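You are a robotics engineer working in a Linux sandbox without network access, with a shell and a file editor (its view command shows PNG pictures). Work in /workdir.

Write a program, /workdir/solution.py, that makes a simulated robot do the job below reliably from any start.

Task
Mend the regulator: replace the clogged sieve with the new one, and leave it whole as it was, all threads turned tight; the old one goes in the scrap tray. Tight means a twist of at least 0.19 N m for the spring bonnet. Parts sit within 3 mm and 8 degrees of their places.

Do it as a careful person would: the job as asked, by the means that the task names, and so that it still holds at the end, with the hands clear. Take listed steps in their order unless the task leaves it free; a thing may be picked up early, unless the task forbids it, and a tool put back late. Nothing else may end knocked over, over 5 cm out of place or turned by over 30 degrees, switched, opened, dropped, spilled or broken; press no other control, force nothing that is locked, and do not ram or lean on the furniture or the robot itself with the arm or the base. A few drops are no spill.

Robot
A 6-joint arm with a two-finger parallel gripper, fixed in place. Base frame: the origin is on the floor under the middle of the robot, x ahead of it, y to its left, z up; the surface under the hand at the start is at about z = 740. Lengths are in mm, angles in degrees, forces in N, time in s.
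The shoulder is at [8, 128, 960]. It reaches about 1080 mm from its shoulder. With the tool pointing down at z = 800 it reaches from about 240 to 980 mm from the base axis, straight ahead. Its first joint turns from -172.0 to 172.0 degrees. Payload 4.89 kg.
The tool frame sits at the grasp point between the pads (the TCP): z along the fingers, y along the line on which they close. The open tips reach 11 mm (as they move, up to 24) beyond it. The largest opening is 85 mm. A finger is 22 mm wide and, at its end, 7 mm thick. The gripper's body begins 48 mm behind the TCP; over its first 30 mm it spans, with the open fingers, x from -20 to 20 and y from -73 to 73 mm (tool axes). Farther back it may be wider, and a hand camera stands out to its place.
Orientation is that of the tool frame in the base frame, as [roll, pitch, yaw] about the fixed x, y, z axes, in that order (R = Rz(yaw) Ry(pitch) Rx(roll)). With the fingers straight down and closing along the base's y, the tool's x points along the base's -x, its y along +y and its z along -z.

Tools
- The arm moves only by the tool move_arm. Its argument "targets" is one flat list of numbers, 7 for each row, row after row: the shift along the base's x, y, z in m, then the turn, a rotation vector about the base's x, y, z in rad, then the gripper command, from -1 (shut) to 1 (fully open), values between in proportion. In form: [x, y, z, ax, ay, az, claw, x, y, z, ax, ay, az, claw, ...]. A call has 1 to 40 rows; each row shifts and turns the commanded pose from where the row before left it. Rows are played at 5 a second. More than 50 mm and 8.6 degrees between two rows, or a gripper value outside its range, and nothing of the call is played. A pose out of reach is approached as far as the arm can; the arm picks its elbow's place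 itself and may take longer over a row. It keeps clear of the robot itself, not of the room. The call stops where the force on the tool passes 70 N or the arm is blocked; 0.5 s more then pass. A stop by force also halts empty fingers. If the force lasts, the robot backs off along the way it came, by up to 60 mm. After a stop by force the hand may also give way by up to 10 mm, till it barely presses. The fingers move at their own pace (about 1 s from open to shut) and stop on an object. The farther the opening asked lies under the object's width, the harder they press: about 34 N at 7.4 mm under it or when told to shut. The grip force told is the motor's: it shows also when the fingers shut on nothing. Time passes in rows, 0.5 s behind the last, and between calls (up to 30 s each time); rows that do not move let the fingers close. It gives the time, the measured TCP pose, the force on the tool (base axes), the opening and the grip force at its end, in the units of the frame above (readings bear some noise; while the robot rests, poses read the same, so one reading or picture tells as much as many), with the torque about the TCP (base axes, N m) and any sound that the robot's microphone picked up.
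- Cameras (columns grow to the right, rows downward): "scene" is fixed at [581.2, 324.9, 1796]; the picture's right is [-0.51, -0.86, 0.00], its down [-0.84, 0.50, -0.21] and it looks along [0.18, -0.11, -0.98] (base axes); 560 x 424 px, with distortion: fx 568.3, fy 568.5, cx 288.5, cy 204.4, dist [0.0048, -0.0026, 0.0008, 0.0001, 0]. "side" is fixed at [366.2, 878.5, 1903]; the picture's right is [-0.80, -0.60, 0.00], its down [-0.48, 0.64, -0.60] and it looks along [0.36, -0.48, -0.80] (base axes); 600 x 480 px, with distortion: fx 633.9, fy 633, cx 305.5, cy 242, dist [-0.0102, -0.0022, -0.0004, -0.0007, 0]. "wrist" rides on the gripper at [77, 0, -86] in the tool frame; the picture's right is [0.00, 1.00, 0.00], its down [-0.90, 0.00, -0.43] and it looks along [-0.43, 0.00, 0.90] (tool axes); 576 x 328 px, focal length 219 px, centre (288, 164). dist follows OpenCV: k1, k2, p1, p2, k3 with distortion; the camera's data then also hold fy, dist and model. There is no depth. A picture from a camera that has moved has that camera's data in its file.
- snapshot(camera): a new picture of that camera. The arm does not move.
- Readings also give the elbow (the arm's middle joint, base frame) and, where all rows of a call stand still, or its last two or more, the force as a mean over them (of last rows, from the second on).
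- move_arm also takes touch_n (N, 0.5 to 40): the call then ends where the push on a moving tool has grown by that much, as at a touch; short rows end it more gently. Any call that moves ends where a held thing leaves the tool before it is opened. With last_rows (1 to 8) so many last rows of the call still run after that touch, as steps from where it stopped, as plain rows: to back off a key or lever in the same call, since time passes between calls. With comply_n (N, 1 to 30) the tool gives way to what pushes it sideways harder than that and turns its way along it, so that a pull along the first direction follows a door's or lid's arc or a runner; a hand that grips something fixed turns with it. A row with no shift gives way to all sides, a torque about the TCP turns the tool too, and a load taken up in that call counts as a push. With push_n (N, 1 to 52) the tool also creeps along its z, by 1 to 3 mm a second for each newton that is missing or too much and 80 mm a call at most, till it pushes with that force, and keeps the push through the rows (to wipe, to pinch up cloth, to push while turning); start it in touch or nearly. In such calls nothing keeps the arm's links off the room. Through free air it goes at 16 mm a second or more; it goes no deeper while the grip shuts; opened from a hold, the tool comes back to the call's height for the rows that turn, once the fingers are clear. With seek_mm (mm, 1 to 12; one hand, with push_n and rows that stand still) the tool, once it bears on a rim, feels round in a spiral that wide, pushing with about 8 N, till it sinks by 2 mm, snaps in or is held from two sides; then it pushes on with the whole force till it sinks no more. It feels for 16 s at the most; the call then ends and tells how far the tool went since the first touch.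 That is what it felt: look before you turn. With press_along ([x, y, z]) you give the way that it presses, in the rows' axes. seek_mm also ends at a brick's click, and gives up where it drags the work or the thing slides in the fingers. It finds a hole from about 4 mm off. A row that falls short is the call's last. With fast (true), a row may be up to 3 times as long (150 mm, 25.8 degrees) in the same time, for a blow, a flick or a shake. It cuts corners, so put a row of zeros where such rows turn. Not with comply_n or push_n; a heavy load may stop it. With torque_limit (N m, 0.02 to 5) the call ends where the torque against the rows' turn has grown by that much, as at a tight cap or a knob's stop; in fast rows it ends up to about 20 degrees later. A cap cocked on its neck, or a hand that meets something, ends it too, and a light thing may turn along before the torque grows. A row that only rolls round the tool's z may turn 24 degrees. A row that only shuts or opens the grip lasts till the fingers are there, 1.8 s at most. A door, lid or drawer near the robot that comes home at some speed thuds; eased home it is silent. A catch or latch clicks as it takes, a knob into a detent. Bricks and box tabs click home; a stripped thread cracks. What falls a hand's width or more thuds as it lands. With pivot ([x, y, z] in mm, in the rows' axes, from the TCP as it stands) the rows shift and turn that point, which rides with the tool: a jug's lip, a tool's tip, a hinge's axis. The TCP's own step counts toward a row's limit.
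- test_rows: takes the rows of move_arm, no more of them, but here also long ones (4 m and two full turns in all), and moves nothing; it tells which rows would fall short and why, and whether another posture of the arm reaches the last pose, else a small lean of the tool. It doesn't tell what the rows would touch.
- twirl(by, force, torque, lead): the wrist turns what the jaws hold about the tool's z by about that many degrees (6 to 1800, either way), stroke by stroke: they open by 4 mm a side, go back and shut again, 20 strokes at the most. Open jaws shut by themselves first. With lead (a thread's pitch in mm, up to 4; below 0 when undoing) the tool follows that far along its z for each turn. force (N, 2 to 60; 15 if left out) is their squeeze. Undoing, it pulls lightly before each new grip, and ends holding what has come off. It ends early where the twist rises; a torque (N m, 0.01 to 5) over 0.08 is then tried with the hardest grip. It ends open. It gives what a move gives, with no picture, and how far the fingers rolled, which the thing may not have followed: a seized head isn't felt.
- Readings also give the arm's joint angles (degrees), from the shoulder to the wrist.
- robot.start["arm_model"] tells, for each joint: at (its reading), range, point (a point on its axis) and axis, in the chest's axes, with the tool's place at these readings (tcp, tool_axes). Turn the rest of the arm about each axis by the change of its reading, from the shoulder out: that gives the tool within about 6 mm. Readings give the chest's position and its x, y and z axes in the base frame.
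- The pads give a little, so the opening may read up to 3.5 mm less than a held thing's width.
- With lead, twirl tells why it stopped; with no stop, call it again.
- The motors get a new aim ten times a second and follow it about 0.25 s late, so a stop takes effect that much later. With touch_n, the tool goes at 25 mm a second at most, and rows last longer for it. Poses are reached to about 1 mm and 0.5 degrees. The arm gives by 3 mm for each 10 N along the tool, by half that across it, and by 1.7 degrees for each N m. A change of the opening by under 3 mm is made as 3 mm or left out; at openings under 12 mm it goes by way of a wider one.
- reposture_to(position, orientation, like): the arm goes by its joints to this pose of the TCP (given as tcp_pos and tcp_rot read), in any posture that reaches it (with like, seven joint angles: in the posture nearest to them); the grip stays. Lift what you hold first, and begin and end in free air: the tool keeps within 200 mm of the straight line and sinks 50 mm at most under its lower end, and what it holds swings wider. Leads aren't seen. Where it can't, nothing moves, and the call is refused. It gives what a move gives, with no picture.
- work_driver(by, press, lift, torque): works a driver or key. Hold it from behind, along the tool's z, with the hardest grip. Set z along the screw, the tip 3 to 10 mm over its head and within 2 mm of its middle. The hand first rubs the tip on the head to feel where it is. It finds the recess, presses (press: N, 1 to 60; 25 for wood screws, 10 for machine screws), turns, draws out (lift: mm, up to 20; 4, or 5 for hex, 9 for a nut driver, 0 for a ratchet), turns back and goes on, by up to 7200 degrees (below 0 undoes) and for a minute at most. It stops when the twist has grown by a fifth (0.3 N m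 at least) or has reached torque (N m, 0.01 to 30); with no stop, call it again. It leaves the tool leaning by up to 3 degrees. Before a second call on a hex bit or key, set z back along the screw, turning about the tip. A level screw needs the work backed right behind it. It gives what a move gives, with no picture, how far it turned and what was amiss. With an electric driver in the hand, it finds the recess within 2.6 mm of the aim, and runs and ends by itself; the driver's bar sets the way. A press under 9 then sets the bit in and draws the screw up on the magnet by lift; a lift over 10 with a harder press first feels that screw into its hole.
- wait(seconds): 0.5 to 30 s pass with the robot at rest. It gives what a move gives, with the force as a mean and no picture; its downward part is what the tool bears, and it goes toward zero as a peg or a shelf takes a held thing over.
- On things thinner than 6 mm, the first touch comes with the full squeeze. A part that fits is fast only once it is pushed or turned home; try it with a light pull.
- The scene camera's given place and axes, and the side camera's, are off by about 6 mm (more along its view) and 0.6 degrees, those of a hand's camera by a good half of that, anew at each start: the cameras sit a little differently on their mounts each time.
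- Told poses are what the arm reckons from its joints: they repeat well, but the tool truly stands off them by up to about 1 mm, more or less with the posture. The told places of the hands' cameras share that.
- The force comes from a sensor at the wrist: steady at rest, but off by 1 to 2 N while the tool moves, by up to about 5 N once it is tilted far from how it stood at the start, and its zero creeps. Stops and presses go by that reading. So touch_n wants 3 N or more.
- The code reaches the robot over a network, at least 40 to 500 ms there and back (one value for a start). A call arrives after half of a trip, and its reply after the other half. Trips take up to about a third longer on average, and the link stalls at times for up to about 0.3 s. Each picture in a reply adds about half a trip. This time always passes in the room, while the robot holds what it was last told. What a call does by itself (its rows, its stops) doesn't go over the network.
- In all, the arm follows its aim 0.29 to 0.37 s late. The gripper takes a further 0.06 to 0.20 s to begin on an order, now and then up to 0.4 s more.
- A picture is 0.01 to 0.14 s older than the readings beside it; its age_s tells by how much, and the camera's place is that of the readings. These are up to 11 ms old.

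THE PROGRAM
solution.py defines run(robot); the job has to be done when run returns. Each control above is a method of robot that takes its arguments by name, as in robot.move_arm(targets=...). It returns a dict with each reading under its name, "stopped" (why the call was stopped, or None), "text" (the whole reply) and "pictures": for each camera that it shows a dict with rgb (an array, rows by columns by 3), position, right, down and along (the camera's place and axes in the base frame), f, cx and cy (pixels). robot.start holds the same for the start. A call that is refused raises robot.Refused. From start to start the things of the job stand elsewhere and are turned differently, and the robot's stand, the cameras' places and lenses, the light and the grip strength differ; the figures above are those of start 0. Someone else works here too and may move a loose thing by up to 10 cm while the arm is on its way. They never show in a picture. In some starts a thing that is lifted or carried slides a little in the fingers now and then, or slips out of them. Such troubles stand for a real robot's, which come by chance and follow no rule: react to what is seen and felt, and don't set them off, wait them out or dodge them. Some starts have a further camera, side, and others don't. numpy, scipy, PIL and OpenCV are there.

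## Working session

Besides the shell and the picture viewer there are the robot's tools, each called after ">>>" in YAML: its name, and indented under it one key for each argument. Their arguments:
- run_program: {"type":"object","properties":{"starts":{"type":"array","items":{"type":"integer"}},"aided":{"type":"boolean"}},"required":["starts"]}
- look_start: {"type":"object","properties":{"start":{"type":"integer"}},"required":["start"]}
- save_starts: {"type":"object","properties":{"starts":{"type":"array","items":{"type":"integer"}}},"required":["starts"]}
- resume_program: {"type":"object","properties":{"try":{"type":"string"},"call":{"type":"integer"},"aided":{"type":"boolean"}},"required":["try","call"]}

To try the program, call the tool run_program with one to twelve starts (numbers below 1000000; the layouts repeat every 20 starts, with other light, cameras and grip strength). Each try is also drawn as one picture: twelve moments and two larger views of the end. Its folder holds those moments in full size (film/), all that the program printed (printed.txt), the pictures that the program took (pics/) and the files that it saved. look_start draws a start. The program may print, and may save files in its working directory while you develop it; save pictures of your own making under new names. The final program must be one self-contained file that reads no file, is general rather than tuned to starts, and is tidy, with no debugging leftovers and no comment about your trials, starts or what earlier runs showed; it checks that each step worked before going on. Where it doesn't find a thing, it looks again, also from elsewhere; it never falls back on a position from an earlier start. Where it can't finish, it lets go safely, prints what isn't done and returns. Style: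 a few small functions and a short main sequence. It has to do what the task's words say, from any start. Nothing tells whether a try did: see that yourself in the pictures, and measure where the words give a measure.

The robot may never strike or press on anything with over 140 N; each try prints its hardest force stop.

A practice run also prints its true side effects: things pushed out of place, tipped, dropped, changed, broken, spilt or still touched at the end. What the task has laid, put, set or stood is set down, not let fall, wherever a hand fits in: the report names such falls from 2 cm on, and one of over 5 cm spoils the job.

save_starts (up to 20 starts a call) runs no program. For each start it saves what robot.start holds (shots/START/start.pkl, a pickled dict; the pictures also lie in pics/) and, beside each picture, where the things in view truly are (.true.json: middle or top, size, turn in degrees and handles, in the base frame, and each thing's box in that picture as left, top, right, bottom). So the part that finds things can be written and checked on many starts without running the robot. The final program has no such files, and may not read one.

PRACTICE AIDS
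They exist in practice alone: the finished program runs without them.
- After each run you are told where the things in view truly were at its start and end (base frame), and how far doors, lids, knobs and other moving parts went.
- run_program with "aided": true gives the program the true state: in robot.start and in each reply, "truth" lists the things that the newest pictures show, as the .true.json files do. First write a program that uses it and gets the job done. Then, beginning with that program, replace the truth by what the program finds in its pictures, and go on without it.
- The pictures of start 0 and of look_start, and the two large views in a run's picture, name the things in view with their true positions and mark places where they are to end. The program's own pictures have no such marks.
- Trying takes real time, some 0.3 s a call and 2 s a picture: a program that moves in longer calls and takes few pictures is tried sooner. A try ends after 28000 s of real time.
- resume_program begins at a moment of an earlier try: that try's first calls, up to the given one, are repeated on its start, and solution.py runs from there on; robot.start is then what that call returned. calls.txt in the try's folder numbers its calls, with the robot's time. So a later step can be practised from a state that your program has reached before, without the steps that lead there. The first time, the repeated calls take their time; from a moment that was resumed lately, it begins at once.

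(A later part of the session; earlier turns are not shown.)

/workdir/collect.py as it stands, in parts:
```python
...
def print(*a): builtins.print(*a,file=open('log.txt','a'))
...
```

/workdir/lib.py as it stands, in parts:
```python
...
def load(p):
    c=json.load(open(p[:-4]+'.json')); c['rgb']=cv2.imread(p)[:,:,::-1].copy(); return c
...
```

View /workdir/v/a.png

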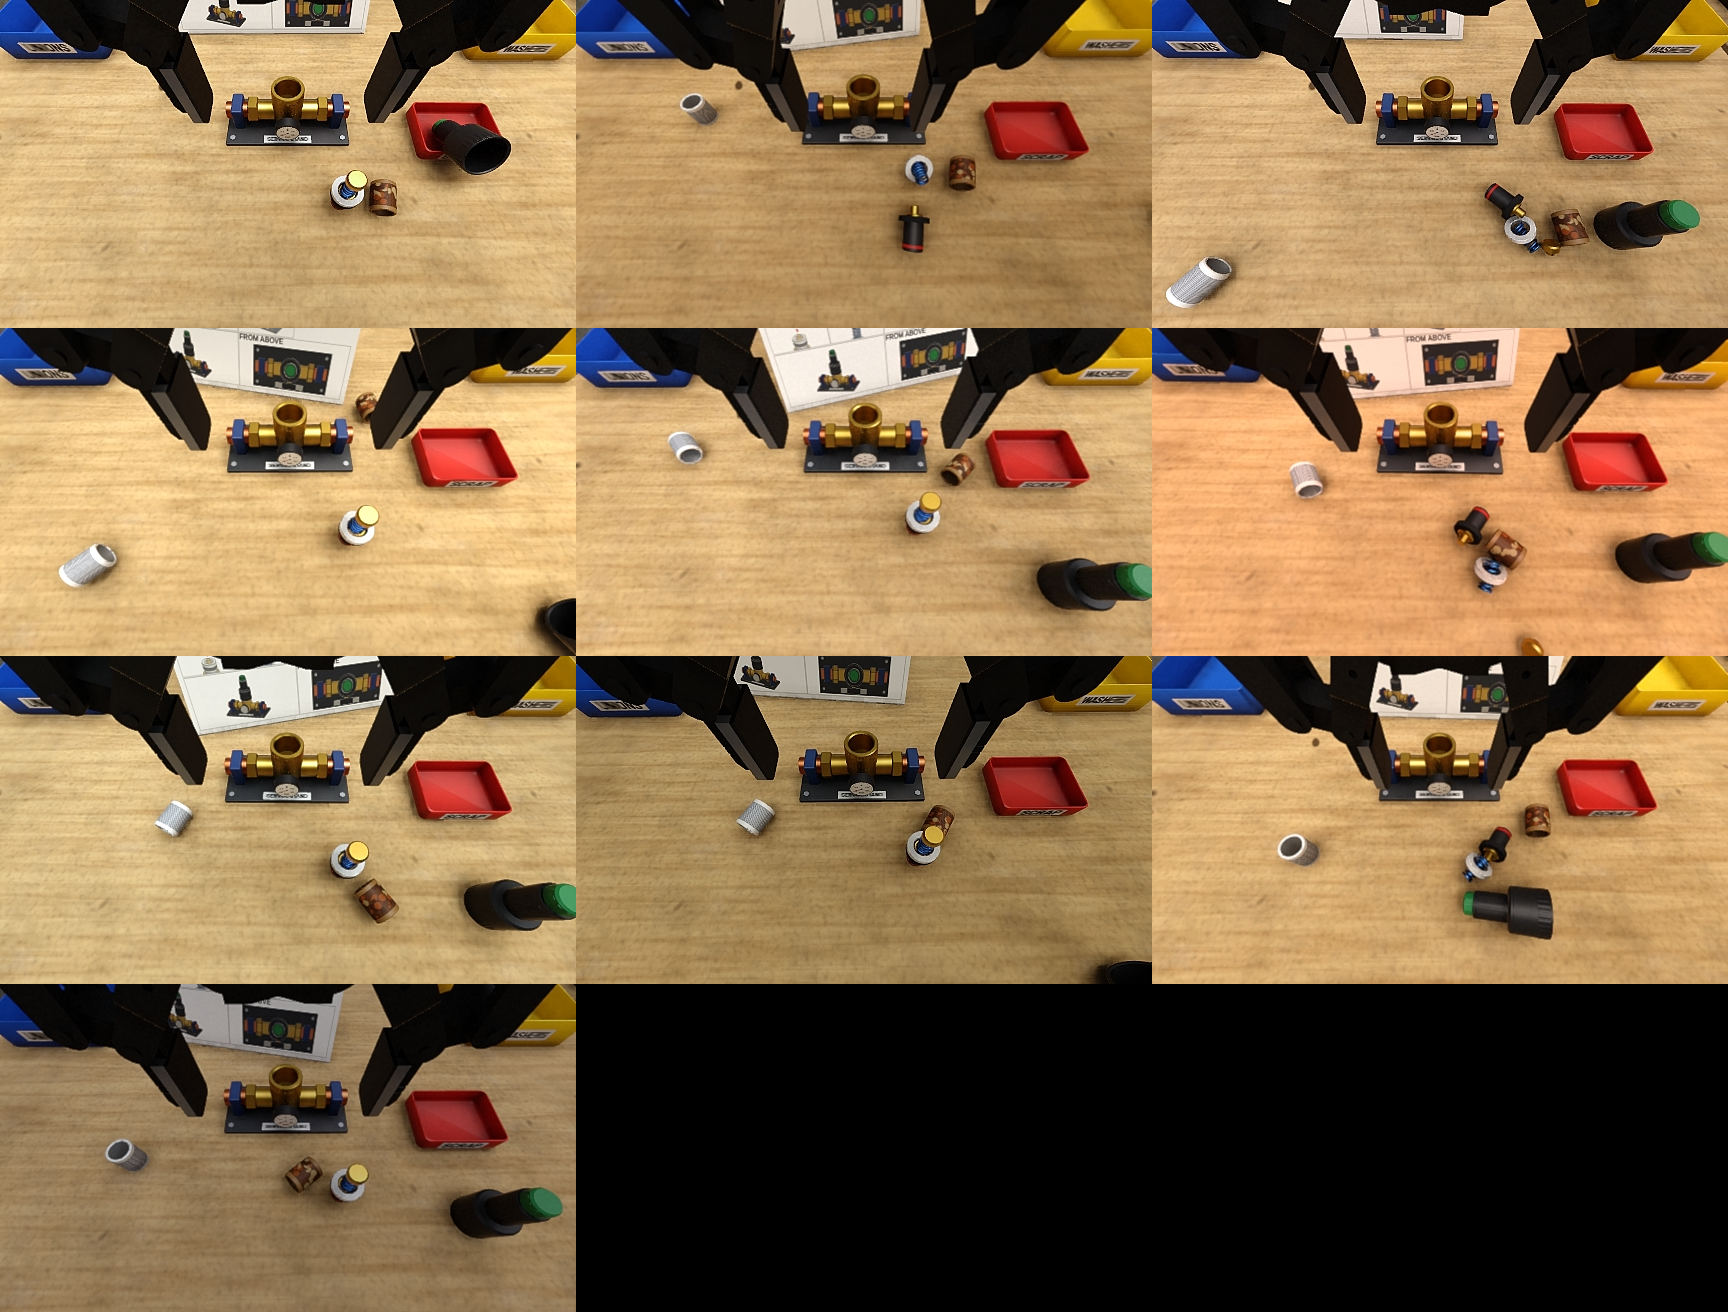

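```bash
cd /workdir && ls && cat head2.py && cat aided3.py && cat lib.py
```

```text
aided1.py
aided2.py
aided3.py
collect.py
crop.py
head.py
head2.py
lib.py
lst.py
mont.py
pics
runs
shots
solution.py
start0
v
import numpy as np
from scipy.spatial.transform import Rotation as Rot
import builtins
def print(*a): builtins.print(*a,file=open('log.txt','a'))
def A(x): return np.asarray(x,float)
def down(yaw=0,tilt=0):
    return Rot.from_euler('z',yaw,degrees=True)*Rot.from_euler('y',-tilt,degrees=True)*Rot.from_euler('xyz',[180,0,180],degrees=True)
TURNS=14
class Lost(Exception): pass
class Arm:
    def __init__(s,robot):
        s.r=robot; s.take(robot.start,True); s.w=85; s.K={}; s.held=None; s.rel=None
        for t in robot.start['truth']: s.K[t['name']]=t
    def take(s,res,sync):
        s.last=res; s.at=A(res['tcp_pos'])
        if sync: s.p=s.at.copy(); s.R=Rot.from_euler('xyz',res['tcp_rot'],degrees=True)
    def go(s,p=None,R=None,w=None,step=30,hold=0,**kw):
        p=s.p if p is None else A(p); R=s.R if R is None else R
        if w is not None: s.w=w
        g=s.w/42.5-1
        d=p-s.p; v=(R*s.R.inv()).as_rotvec()
        n=int(min(40-hold,max(1,np.ceil(np.linalg.norm(d)/step),np.ceil(np.degrees(np.linalg.norm(v))/8))))
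        rows=[list(d/n/1000)+list(v/n)+[g]]*n+[[0]*6+[g]]*hold
        res=s.r.move_arm(targets=[float(v) for r in rows for v in r],**kw)
        s.p,s.R=p,R
        s.take(res,bool(res['stopped']) or np.linalg.norm(A(res['tcp_pos'])-p)>3)
        if res['stopped'] and 'by as much' not in res['stopped']: print('   STOP',res['stopped'][:60],res['tcp_pos'],res['time_s'],res['gripper_width'],res['grip_force'],[k for k in res if 'soun' in k or 'hear' in k])
        if s.held:
            s.see()
            t=s.K[s.held]; rel=A(t['centre'])-s.at
            if s.rel is None: s.rel=rel
            if np.linalg.norm(rel-s.rel)>2.6 or t['tilt']>2: print('   SLID',s.held,(rel-s.rel).round(1),'tilt',t['tilt'],'t',res['time_s'],'move',d.round(),res['gripper_width'],res['grip_force']); s.rel=rel
            if res['grip_force']<3: raise Lost
        return res
    def roll(s,deg,dz=0,**kw):
        n=int(np.ceil(abs(deg)/22)); g=s.w/42.5-1
        res=s.r.move_arm(targets=[0,0,dz/n/1000,0,0,float(np.radians(deg/n)),g]*n,**kw)
        s.p=s.p+[0,0,dz]; s.R=Rot.from_euler('z',deg,degrees=True)*s.R
        s.take(res,bool(res['stopped'])); return res
    def see(s,cam='wrist'):
        for t in s.r.snapshot(camera=cam)['truth']:
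            o=s.K.get(t['name']); riders=('slip ring','valve spring','spring plate') if s.held=='valve cartridge' else ()
            if o and 'centre' in t and t['name']!=s.held and t['name'] not in riders and np.linalg.norm(A(t['centre'])-o['centre'])>3:
                print('   MOVED',t['name'],o['centre'],t['centre'],t['tilt'],'t',s.last['time_s'],'tcp',s.at)
            s.K[t['name']]=t
def pick(a,n,w,gz,safe):
    x,y,_=a.K[n]['centre']
    a.go([a.p[0],a.p[1],max(safe,a.p[2])]); a.go([x,y,safe],down(0),w=w+24); a.see()
    x,y,_=a.K[n]['centre']; a.go([x,y,safe]); a.see()
    x,y,_=a.K[n]['centre']; z=a.K[n]['foot_top_z'][0]+gz
    a.go([x,y,z],step=20); a.see()
    if np.linalg.norm(A(a.K[n]['centre'][:2])-[x,y])>3: return pick(a,n,w,gz,safe)
    a.go(w=w-9,hold=2); a.held=n; a.rel=None; a.go()
    print('picked',n,a.last['time_s'])
    a.go([x,y,z+40],step=8); a.go([x,y,safe],step=20)
def put(a,n,w,xy,z,safe,over=20):
    a.go([*xy,safe],down(0),step=25)
    a.go([*xy,z+over],step=20)
    a.go([*xy,z-4],touch_n=4,step=2)
    print('put',n,round(a.at[2]-z,1),a.last['contact_force'],a.K[n]['centre'],a.last['time_s'])
    a.held=None
def release(a,w,safe):
    a.go(w=w+20,hold=1); a.go([a.p[0],a.p[1],safe],step=20); a.see()
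import numpy as np
from scipy.spatial.transform import Rotation as Rot
import builtins
def print(*a): builtins.print(*a,file=open('log.txt','a'))
def A(x): return np.asarray(x,float)
def down(yaw=0,tilt=0):
    return Rot.from_euler('z',yaw,degrees=True)*Rot.from_euler('y',-tilt,degrees=True)*Rot.from_euler('xyz',[180,0,180],degrees=True)
TURNS=14
class Lost(Exception): pass
class Arm:
    def __init__(s,robot):
        s.r=robot; s.take(robot.start,True); s.w=85; s.K={}; s.held=None; s.rel=None
        for t in robot.start['truth']: s.K[t['name']]=t
    def take(s,res,sync):
        s.last=res; s.at=A(res['tcp_pos'])
        if sync: s.p=s.at.copy(); s.R=Rot.from_euler('xyz',res['tcp_rot'],degrees=True)
    def go(s,p=None,R=None,w=None,step=30,hold=0,**kw):
        p=s.p if p is None else A(p); R=s.R if R is None else R
        if w is not None: s.w=w
        g=s.w/42.5-1
        d=p-s.p; v=(R*s.R.inv()).as_rotvec()
        n=int(min(40-hold,max(1,np.ceil(np.linalg.norm(d)/step),np.ceil(np.degrees(np.linalg.norm(v))/8))))
        rows=[list(d/n/1000)+list(v/n)+[g]]*n+[[0]*6+[g]]*hold
        res=s.r.move_arm(targets=[float(v) for r in rows for v in r],**kw)
        s.p,s.R=p,R
        s.take(res,bool(res['stopped']) or np.linalg.norm(A(res['tcp_pos'])-p)>3)
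        if res['stopped'] and 'by as much' not in res['stopped']: print('   STOP',res['stopped'][:60],res['tcp_pos'],res['time_s'],res['gripper_width'],res['grip_force'],[k for k in res if 'soun' in k or 'hear' in k])
        if s.held:
            s.see()
            t=s.K[s.held]; rel=A(t['centre'])-s.at
            if s.rel is None: s.rel=rel
            if np.linalg.norm(rel-s.rel)>2.6 or t['tilt']>2: print('   SLID',s.held,(rel-s.rel).round(1),'tilt',t['tilt'],'t',res['time_s'],'move',d.round(),res['gripper_width'],res['grip_force']); s.rel=rel
            if res['grip_force']<3: raise Lost
        return res
    def roll(s,deg,dz=0,**kw):
        n=int(np.ceil(abs(deg)/22)); g=s.w/42.5-1
        res=s.r.move_arm(targets=[0,0,dz/n/1000,0,0,float(np.radians(deg/n)),g]*n,**kw)
        s.p=s.p+[0,0,dz]; s.R=Rot.from_euler('z',deg,degrees=True)*s.R
        s.take(res,bool(res['stopped'])); return res
    def see(s,cam='wrist'):
        for t in s.r.snapshot(camera=cam)['truth']:
            o=s.K.get(t['name']); riders=('slip ring','valve spring','spring plate') if s.held=='valve cartridge' else ()
            if o and 'centre' in t and t['name']!=s.held and t['name'] not in riders and np.linalg.norm(A(t['centre'])-o['centre'])>3:
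                print('   MOVED',t['name'],o['centre'],t['centre'],t['tilt'],'t',s.last['time_s'],'tcp',s.at)
            s.K[t['name']]=t
def pick(a,n,w,gz,safe):
    x,y,_=a.K[n]['centre']
    a.go([a.p[0],a.p[1],max(safe,a.p[2])]); a.go([x,y,safe],down(0),w=w+24); a.see()
    x,y,_=a.K[n]['centre']; a.go([x,y,safe]); a.see()
    x,y,_=a.K[n]['centre']; z=a.K[n]['foot_top_z'][0]+gz
    a.go([x,y,z],step=20); a.see()
    if np.linalg.norm(A(a.K[n]['centre'][:2])-[x,y])>3: return pick(a,n,w,gz,safe)
    a.go(w=w-9,hold=2); a.held=n; a.rel=None; a.go()
    print('picked',n,a.last['time_s'])
    a.go([x,y,z+40],step=8); a.go([x,y,safe],step=20)
def put(a,n,w,xy,z,safe,over=20):
    a.go([*xy,safe],down(0),step=25)
    a.go([*xy,z+over],step=20)
    a.go([*xy,z-4],touch_n=4,step=2)
    print('put',n,round(a.at[2]-z,1),a.last['contact_force'],a.K[n]['centre'],a.last['time_s'])
    a.held=None
def release(a,w,safe):
    a.go(w=w+20,hold=1); a.go([a.p[0],a.p[1],safe],step=20); a.see()
def job(a):
    x,y,_=a.K['spring bonnet']['centre']; reg=A([x,y])
    s=A(a.K['new sieve']['centre'][:2])
    spots=[reg+d for d in ([-130,-60],[-130,-190],[-130,70],[-130,200]) if np.linalg.norm(reg+d-s)>110]
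    a.go([x,y,1000],down(0),w=55); a.go([x,y,886]); a.roll(-145)
    for k in range(4):
        a.go(w=25,hold=1); a.roll(290,290/180)
        if k<3: a.go(w=50); a.roll(-290)
    a.held='spring bonnet'; a.go(); a.go([x,y,990],step=10); a.roll(-145)
    put(a,'spring bonnet',35,spots[1],740+73,990); release(a,35,960)
    a.go([x,y,960]); a.see()
    pick(a,'valve cartridge',41,51,940); put(a,'valve cartridge',41,spots[0],740+51,940); release(a,41,930)
    pick(a,'clogged sieve',35,57,930); put(a,'clogged sieve',35,a.K['scrap']['top'][:2],744+57,930); release(a,35,930)
    if np.linalg.norm(A(a.K['new sieve']['centre'][:2]))>960:
        pick(a,'clogged sieve',35,57,930); a.K['new sieve']=a.K['clogged sieve']; NS='clogged sieve'
    else:
        pick(a,'new sieve',35,57,930); NS='new sieve'
    put(a,NS,35,reg,792+57,930,over=50); release(a,35,940)
    pick(a,'valve cartridge',41,51,940); put(a,'valve cartridge',41,reg,800+51,940,over=54); release(a,41,960)
    pick(a,'spring bonnet',35,73,990); a.roll(145); R=a.R
    a.go([x,y,990]); a.go([x,y,975]); a.go([x,y,885],touch_n=4,step=3); print('on',a.at,a.K['spring bonnet']); a.held=None
    for k in range(5):
        r=a.roll(-290,-290/180,torque_limit=0.3)
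        print('stroke',r['tcp_pos'],r['contact_force'],r['wrist_torque'],(r['stopped'] or '')[:40])
        if r['stopped']:
            for i in range(TURNS):
                a.go(hold=3); a.see(); print('  tq',a.last['tcp_rot'][2],a.last['wrist_torque'][2],a.K['spring bonnet']['yaw'],a.K['spring bonnet']['centre'][2],a.last['stopped'],[l for l in a.last['text'].split('\n') if 'soun' in l or 'hear' in l or 'crack' in l])
                a.roll(-3)
            break
        a.go(w=50); a.roll(290); a.go(w=25,hold=1)
    release(a,35,1000); print('END',a.K['spring bonnet'])
def run(robot):
    a=Arm(robot)
    try: job(a)
    except Lost:
        a.held=None; robot.wait(seconds=4); a.see('scene'); a.see(); robot.wait(seconds=4); a.see('scene'); print('LOST',[(k,t['centre'],t['tilt']) for k,t in a.K.items() if 'centre' in t and 'r' in k and k[:4] not in('scra','regu')])
import numpy as np, cv2, json
from scipy.spatial.transform import Rotation as Rot
def A(x): return np.asarray(x,float)
def ray(c,uv):
    uv=A(uv).reshape(-1,2)
    K=np.array([[c['f'],0,c['cx']],[0,c.get('fy',c['f']),c['cy']],[0,0,1]])
    n=cv2.undistortPoints(uv.reshape(-1,1,2),K,A(c.get('dist',[0]*5))).reshape(-1,2)
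    return n[:,:1]*A(c['right'])+n[:,1:]*A(c['down'])+A(c['along'])
def onz(c,uv,z):
    d=ray(c,uv); p=A(c['position'])
    return p+d*((z-p[2])/d[:,2:])
def proj(c,P):
    P=A(P).reshape(-1,3)-A(c['position'])
    q=P@np.array([c['right'],c['down'],c['along']]).T
    K=np.array([[c['f'],0,c['cx']],[0,c.get('fy',c['f']),c['cy']],[0,0,1]])
    return cv2.projectPoints(q,np.zeros(3),np.zeros(3),K,A(c.get('dist',[0]*5)))[0].reshape(-1,2)
def load(p):
    c=json.load(open(p[:-4]+'.json')); c['rgb']=cv2.imread(p)[:,:,::-1].copy(); return c
def tri(cs,uvs):
    M=np.zeros((3,3));b=np.zeros(3)
    for c,uv in zip(cs,uvs):
        d=ray(c,uv)[0];d/=np.linalg.norm(d);Q=np.eye(3)-np.outer(d,d);M+=Q;b+=Q@A(c['position'])
    return np.linalg.solve(M,b)
```

```bash
cd /workdir && cat collect.py && cat mont.py crop.py && ls runs | tail -20 && nproc && python3 -c "import cv2,scipy,numpy;print(cv2.__version__,scipy.__version__,numpy.__version__)"
```

```text
import numpy as np
from scipy.spatial.transform import Rotation as Rot
import builtins
def print(*a): builtins.print(*a,file=open('log.txt','a'))
def A(x): return np.asarray(x,float)
def down(yaw=0,tilt=0):
    return Rot.from_euler('z',yaw,degrees=True)*Rot.from_euler('y',-tilt,degrees=True)*Rot.from_euler('xyz',[180,0,180],degrees=True)
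TURNS=14
class Lost(Exception): pass
class Arm:
    def __init__(s,robot):
        s.r=robot; s.take(robot.start,True); s.w=85; s.K={}; s.held=None; s.rel=None
        for t in robot.start['truth']: s.K[t['name']]=t
    def take(s,res,sync):
        s.last=res; s.at=A(res['tcp_pos'])
        if sync: s.p=s.at.copy(); s.R=Rot.from_euler('xyz',res['tcp_rot'],degrees=True)
    def go(s,p=None,R=None,w=None,step=30,hold=0,**kw):
        p=s.p if p is None else A(p); R=s.R if R is None else R
        if w is not None: s.w=w
        g=s.w/42.5-1
        d=p-s.p; v=(R*s.R.inv()).as_rotvec()
        n=int(min(40-hold,max(1,np.ceil(np.linalg.norm(d)/step),np.ceil(np.degrees(np.linalg.norm(v))/8))))
        rows=[list(d/n/1000)+list(v/n)+[g]]*n+[[0]*6+[g]]*hold
        res=s.r.move_arm(targets=[float(v) for r in rows for v in r],**kw)
        s.p,s.R=p,R
        s.take(res,bool(res['stopped']) or np.linalg.norm(A(res['tcp_pos'])-p)>3)
        if res['stopped'] and 'by as much' not in res['stopped']: print('   STOP',res['stopped'][:60],res['tcp_pos'],res['time_s'],res['gripper_width'],res['grip_force'],[k for k in res if 'soun' in k or 'hear' in k])
        if s.held:
            s.see()
            t=s.K[s.held]; rel=A(t['centre'])-s.at
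            if s.rel is None: s.rel=rel
            if np.linalg.norm(rel-s.rel)>2.6 or t['tilt']>2: print('   SLID',s.held,(rel-s.rel).round(1),'tilt',t['tilt'],'t',res['time_s'],'move',d.round(),res['gripper_width'],res['grip_force']); s.rel=rel
            if res['grip_force']<3: raise Lost
        return res
    def roll(s,deg,dz=0,**kw):
        n=int(np.ceil(abs(deg)/22)); g=s.w/42.5-1
        res=s.r.move_arm(targets=[0,0,dz/n/1000,0,0,float(np.radians(deg/n)),g]*n,**kw)
        s.p=s.p+[0,0,dz]; s.R=Rot.from_euler('z',deg,degrees=True)*s.R
        s.take(res,bool(res['stopped'])); return res
    def see(s,cam='wrist'):
        for t in s.r.snapshot(camera=cam)['truth']:
            o=s.K.get(t['name']); riders=('slip ring','valve spring','spring plate') if s.held=='valve cartridge' else ()
            if o and 'centre' in t and t['name']!=s.held and t['name'] not in riders and np.linalg.norm(A(t['centre'])-o['centre'])>3:
                print('   MOVED',t['name'],o['centre'],t['centre'],t['tilt'],'t',s.last['time_s'],'tcp',s.at)
            s.K[t['name']]=t
def pick(a,n,w,gz,safe):
    x,y,_=a.K[n]['centre']
    a.go([a.p[0],a.p[1],max(safe,a.p[2])]); a.go([x,y,safe],down(0),w=w+24); a.see()
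    x,y,_=a.K[n]['centre']; a.go([x,y,safe]); a.see()
    x,y,_=a.K[n]['centre']; z=a.K[n]['foot_top_z'][0]+gz
    a.go([x,y,z],step=20); a.see()
    if np.linalg.norm(A(a.K[n]['centre'][:2])-[x,y])>3: return pick(a,n,w,gz,safe)
    a.go(w=w-9,hold=2); a.held=n; a.rel=None; a.go()
    print('picked',n,a.last['time_s'])
    a.go([x,y,z+40],step=8); a.go([x,y,safe],step=20)
def put(a,n,w,xy,z,safe,over=20):
    a.go([*xy,safe],down(0),step=25)
    a.go([*xy,z+over],step=20)
    a.go([*xy,z-4],touch_n=4,step=2)
    print('put',n,round(a.at[2]-z,1),a.last['contact_force'],a.K[n]['centre'],a.last['time_s'])
    a.held=None
def release(a,w,safe):
    a.go(w=w+20,hold=1); a.go([a.p[0],a.p[1],safe],step=20); a.see()
import pickle
D=[]
def rec(a,tag,cam='wrist'):
    s=a.r.snapshot(camera=cam)
    for t in s['truth']: a.K[t['name']]=t
    D.append(dict(tag=tag,cam=cam,pic=s['pictures'][cam],truth=s['truth'],known=dict(a.K),tcp=a.last['tcp_pos'],rot=a.last['tcp_rot'],w=a.last['gripper_width']))
def take(a,n,w,gz,safe):
    for i in range(3):
        x,y,_=a.K[n]['centre']
        a.go([a.p[0],a.p[1],max(safe,a.p[2])]); a.go([x+30,y,safe],down(0),w=85); rec(a,'above '+n)
        x,y,_=a.K[n]['centre']; z=a.K[n]['foot_top_z'][0]+gz
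        a.go([x,y,safe],w=w+24); a.go([x,y,z],step=20); rec(a,'grasp '+n)
        if np.linalg.norm(A(a.K[n]['centre'][:2])-[x,y])>3: continue
        a.go(w=w-9,hold=2); rec(a,'held '+n)
        a.go([x,y,safe],step=15)
        if a.last['grip_force']>3: rec(a,'lifted '+n); return True
        print('SLIPPED',n,z,a.at); a.go(w=w+24); a.r.wait(seconds=2); a.see()
        if a.K[n]['tilt']>5: return False
def drop(a,rng,xy,z):
    a.go([*xy,a.p[2]]); a.go([*xy,z],down(rng.uniform(-60,60),rng.uniform(-25,25))); a.go(w=85,hold=2); a.go([*xy,1000],down(0)); a.r.wait(seconds=3)
def job(a):
    rng=np.random.default_rng(int(abs(a.at[0]*10)+a.r.start['pictures']['scene']['position'][0]*10))
    x,y,_=a.K['spring bonnet']['centre']; reg=A([x,y]); s=A(a.K['new sieve']['centre'][:2])
    rec(a,'start','scene')
    for dx,dy,z,yaw in ((0,0,1040,0),(0,0,940,0),(0,0,940,100),(0,0,940,10),(0,0,940,-80),(0,0,1040,-80),(77,0,960,0),(60,70,960,0),(60,-70,960,0)):
        a.go([x+dx,y+dy,z],down(yaw),hold=1); rec(a,'cal')
    a.go([x,y,1000],down(0),w=59); a.go([x,y,886]); rec(a,'grasp spring bonnet'); a.roll(-125)
    for k in range(4):
        a.go(w=25,hold=1); a.roll(290,290/180)
        if k<3: a.go(w=50); a.roll(-290)
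    a.go([x,y,990],step=10); a.roll(-165); rec(a,'lifted spring bonnet')
    if a.last['grip_force']<3: print('BONNET SLIPPED'); return
    put(a,'spring bonnet',35,reg+[-200,-260],740+73,990); release(a,35,960)
    a.go([x,y,960]); a.see()
    if take(a,'valve cartridge',41,51,940):
        a.go([x-140,y-80,940]); a.go([x-140,y-80,785],touch_n=4,step=5); release(a,41,930)
        if take(a,'valve cartridge',41,51,900): drop(a,rng,reg+[-150,-80],rng.uniform(850,920))
    a.go([x,y,960]); a.see()
    if take(a,'clogged sieve',35,57,930):
        a.go([x+30,y,930]); rec(a,'empty body'); drop(a,rng,reg+[-20,-165],rng.uniform(850,900))
    if np.linalg.norm(s)<950 and take(a,'new sieve',35,48,900): drop(a,rng,reg+[-140,200],rng.uniform(840,880))
    if take(a,'spring bonnet',35,73,930): drop(a,rng,reg+[-200,-260],rng.uniform(850,890))
    for dx,dy in ((0,-250),(0,0),(0,250),(-160,250),(-160,0),(-160,-250)):
        a.go([x+dx,y+dy,980],down(0)); rec(a,'survey')
    rec(a,'end','scene')
    for n in ('spring bonnet','valve cartridge','slip ring','valve spring','spring plate','clogged sieve','new sieve'):
        c=A(a.K[n]['centre']); print(n,a.K[n])
        if c[2]>700 and 300<np.linalg.norm(c[:2]+[40,0])<970 and c[0]<x+90:
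            a.go([c[0]+40,c[1],930],down(0)); rec(a,'near '+n)
def run(robot):
    a=Arm(robot)
    try: job(a)
    finally: pickle.dump(D,open('data.pkl','wb'))
import sys,cv2,numpy as np
# mont.py out cols scale [flip] files...
out,cols,sc=sys.argv[1],int(sys.argv[2]),float(sys.argv[3]); fs=sys.argv[4:]
flip=fs[0]=='flip'
if flip: fs=fs[1:]
ims=[]
for f in fs:
    im=cv2.imread(f)
    if flip and 'wrist' in f: im=im[::-1,::-1]
    im=cv2.resize(im,None,fx=sc,fy=sc,interpolation=cv2.INTER_CUBIC if sc>1 else cv2.INTER_AREA)
    cv2.putText(im,'/'.join(f.split('/')[-3::2]),(3,14),0,0.45,(255,0,255),1)
    ims.append(im)
H=max(i.shape[0] for i in ims);W=max(i.shape[1] for i in ims)
ims=[cv2.copyMakeBorder(i,0,H-i.shape[0],0,W-i.shape[1],0) for i in ims]
while len(ims)%cols: ims.append(ims[0]*0)
cv2.imwrite(out,np.vstack([np.hstack(ims[i:i+cols]) for i in range(0,len(ims),cols)]))
import sys,cv2,numpy as np
# crop.py out cols scale x0 y0 x1 y1 files  (wrist pictures flipped first)
out,cols,sc=sys.argv[1],int(sys.argv[2]),float(sys.argv[3]); x0,y0,x1,y1=map(int,sys.argv[4:8]); fs=sys.argv[8:]
ims=[]
for f in fs:
    im=cv2.imread(f)
    if 'wrist' in f: im=im[::-1,::-1]
    im=cv2.resize(im[y0:y1,x0:x1],None,fx=sc,fy=sc,interpolation=cv2.INTER_CUBIC)
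    cv2.putText(im,f.split('/')[-1],(3,14),0,0.45,(255,0,255),1)
    ims.append(im)
while len(ims)%cols: ims.append(ims[0]*0)
cv2.imwrite(out,np.vstack([np.hstack(ims[i:i+cols]) for i in range(0,len(ims),cols)]))
010_start12
010_start15
010_start16
010_start17
010_start18
010_start6
010_start7
010_start8
011_start2
011_start3
012_start20
012_start21
012_start22
012_start23
012_start25
012_start26
012_start28
012_start31
012_start34
012_start37
2
4.12.0 1.16.1 2.3.5
```

```bash
cd /workdir && cat > dmont.py <<'E'
import sys,pickle,cv2,numpy as np
# dmont.py out cols scale tagsubstr runs...
out,cols,sc,tag=sys.argv[1],int(sys.argv[2]),float(sys.argv[3]),sys.argv[4]
ims=[]
for r in sys.argv[5:]:
    for i,d in enumerate(pickle.load(open(f'runs/{r}/data.pkl','rb'))):
        if any(t in d['tag'] for t in tag.split('|')):
            im=d['pic']['rgb'][:,:,::-1]
            if d['cam']=='wrist': im=im[::-1,::-1]
            im=cv2.resize(im,None,fx=sc,fy=sc,interpolation=cv2.INTER_CUBIC if sc>1 else cv2.INTER_AREA)
            cv2.putText(im,f"{r[9:]}:{i} {d['tag']}",(3,14),0,0.45,(255,0,255),1); ims.append(im)
H=max(i.shape[0] for i in ims);W=max(i.shape[1] for i in ims)
ims=[cv2.copyMakeBorder(i,0,H-i.shape[0],0,W-i.shape[1],0) for i in ims]
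while len(ims)%cols: ims.append(ims[0]*0)
cv2.imwrite(out,np.vstack([np.hstack(ims[i:i+cols]) for i in range(0,len(ims),cols)]))
E
python3 dmont.py v/a.png 3 1 "above|grasp|held|lifted|empty" 012_start22; python3 dmont.py v/b.png 3 1 "cal" 012_start22; python3 - <<'E'
import pickle
D=pickle.load(open('/workdir/runs/012_start22/data.pkl','rb'))
print([d['tag'] for d in D])
print({k:v for k,v in D[1]['pic'].items() if k!='rgb'})
print({k:v for k,v in D[0]['pic'].items() if k!='rgb'})
for t in D[0]['truth']: print(t)
E
```

```text
['start', 'cal', 'cal', 'cal', 'cal', 'cal', 'cal', 'cal', 'cal', 'cal', 'grasp spring bonnet', 'lifted spring bonnet', 'above valve cartridge', 'grasp valve cartridge', 'held valve cartridge', 'lifted valve cartridge', 'above valve cartridge', 'grasp valve cartridge', 'held valve cartridge', 'lifted valve cartridge', 'above clogged sieve', 'grasp clogged sieve', 'held clogged sieve', 'lifted clogged sieve', 'empty body', 'above new sieve', 'grasp new sieve', 'held new sieve', 'lifted new sieve', 'above spring bonnet', 'grasp spring bonnet', 'held spring bonnet', 'lifted spring bonnet', 'survey', 'survey', 'survey', 'survey', 'survey', 'survey', 'end', 'near spring bonnet', 'near valve cartridge', 'near slip ring', 'near valve spring', 'near spring plate', 'near clogged sieve', 'near new sieve']
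{'position': array([ 603.9,  389.9, 1125.9]), 'right': array([3.e-04, 1.e+00, 3.e-04]), 'down': array([ 9.025e-01, -4.000e-04,  4.308e-01]), 'along': array([ 4.308e-01,  1.000e-04, -9.025e-01]), 'f': 218.7, 'cx': 288.0, 'cy': 164.0, 'age_s': 0.041}
{'position': array([ 342.4,  526.8, 1845.6]), 'right': array([-0.4295, -0.903 ,  0.    ]), 'down': array([-0.8647,  0.4113, -0.2882]), 'along': array([ 0.2603, -0.1238, -0.9576]), 'f': 563.1, 'cx': 288.5, 'cy': 204.4, 'fy': 563.3, 'dist': array([ 0.0048, -0.0026,  0.0008,  0.0001,  0.    ]), 'model': 'radial', 'age_s': 0.036}
{'name': 'new sieve', 'centre': [634.0, 567.0, 762.0], 'size': [35.0, 35.0, 45.0], 'yaw': -115.0, 'tilt': 0, 'foot_top_z': [740.0, 785.0]}
{'name': 'spring bonnet', 'centre': [680.0, 390.0, 865.0], 'size': [57.0, 57.0, 104.0], 'yaw': -90.0, 'tilt': 0, 'foot_top_z': [813.0, 917.0]}
{'name': 'scrap', 'top': [650.0, 110.0, 744.0], 'size': [124.0, 94.0], 'yaw': -90.0}
```

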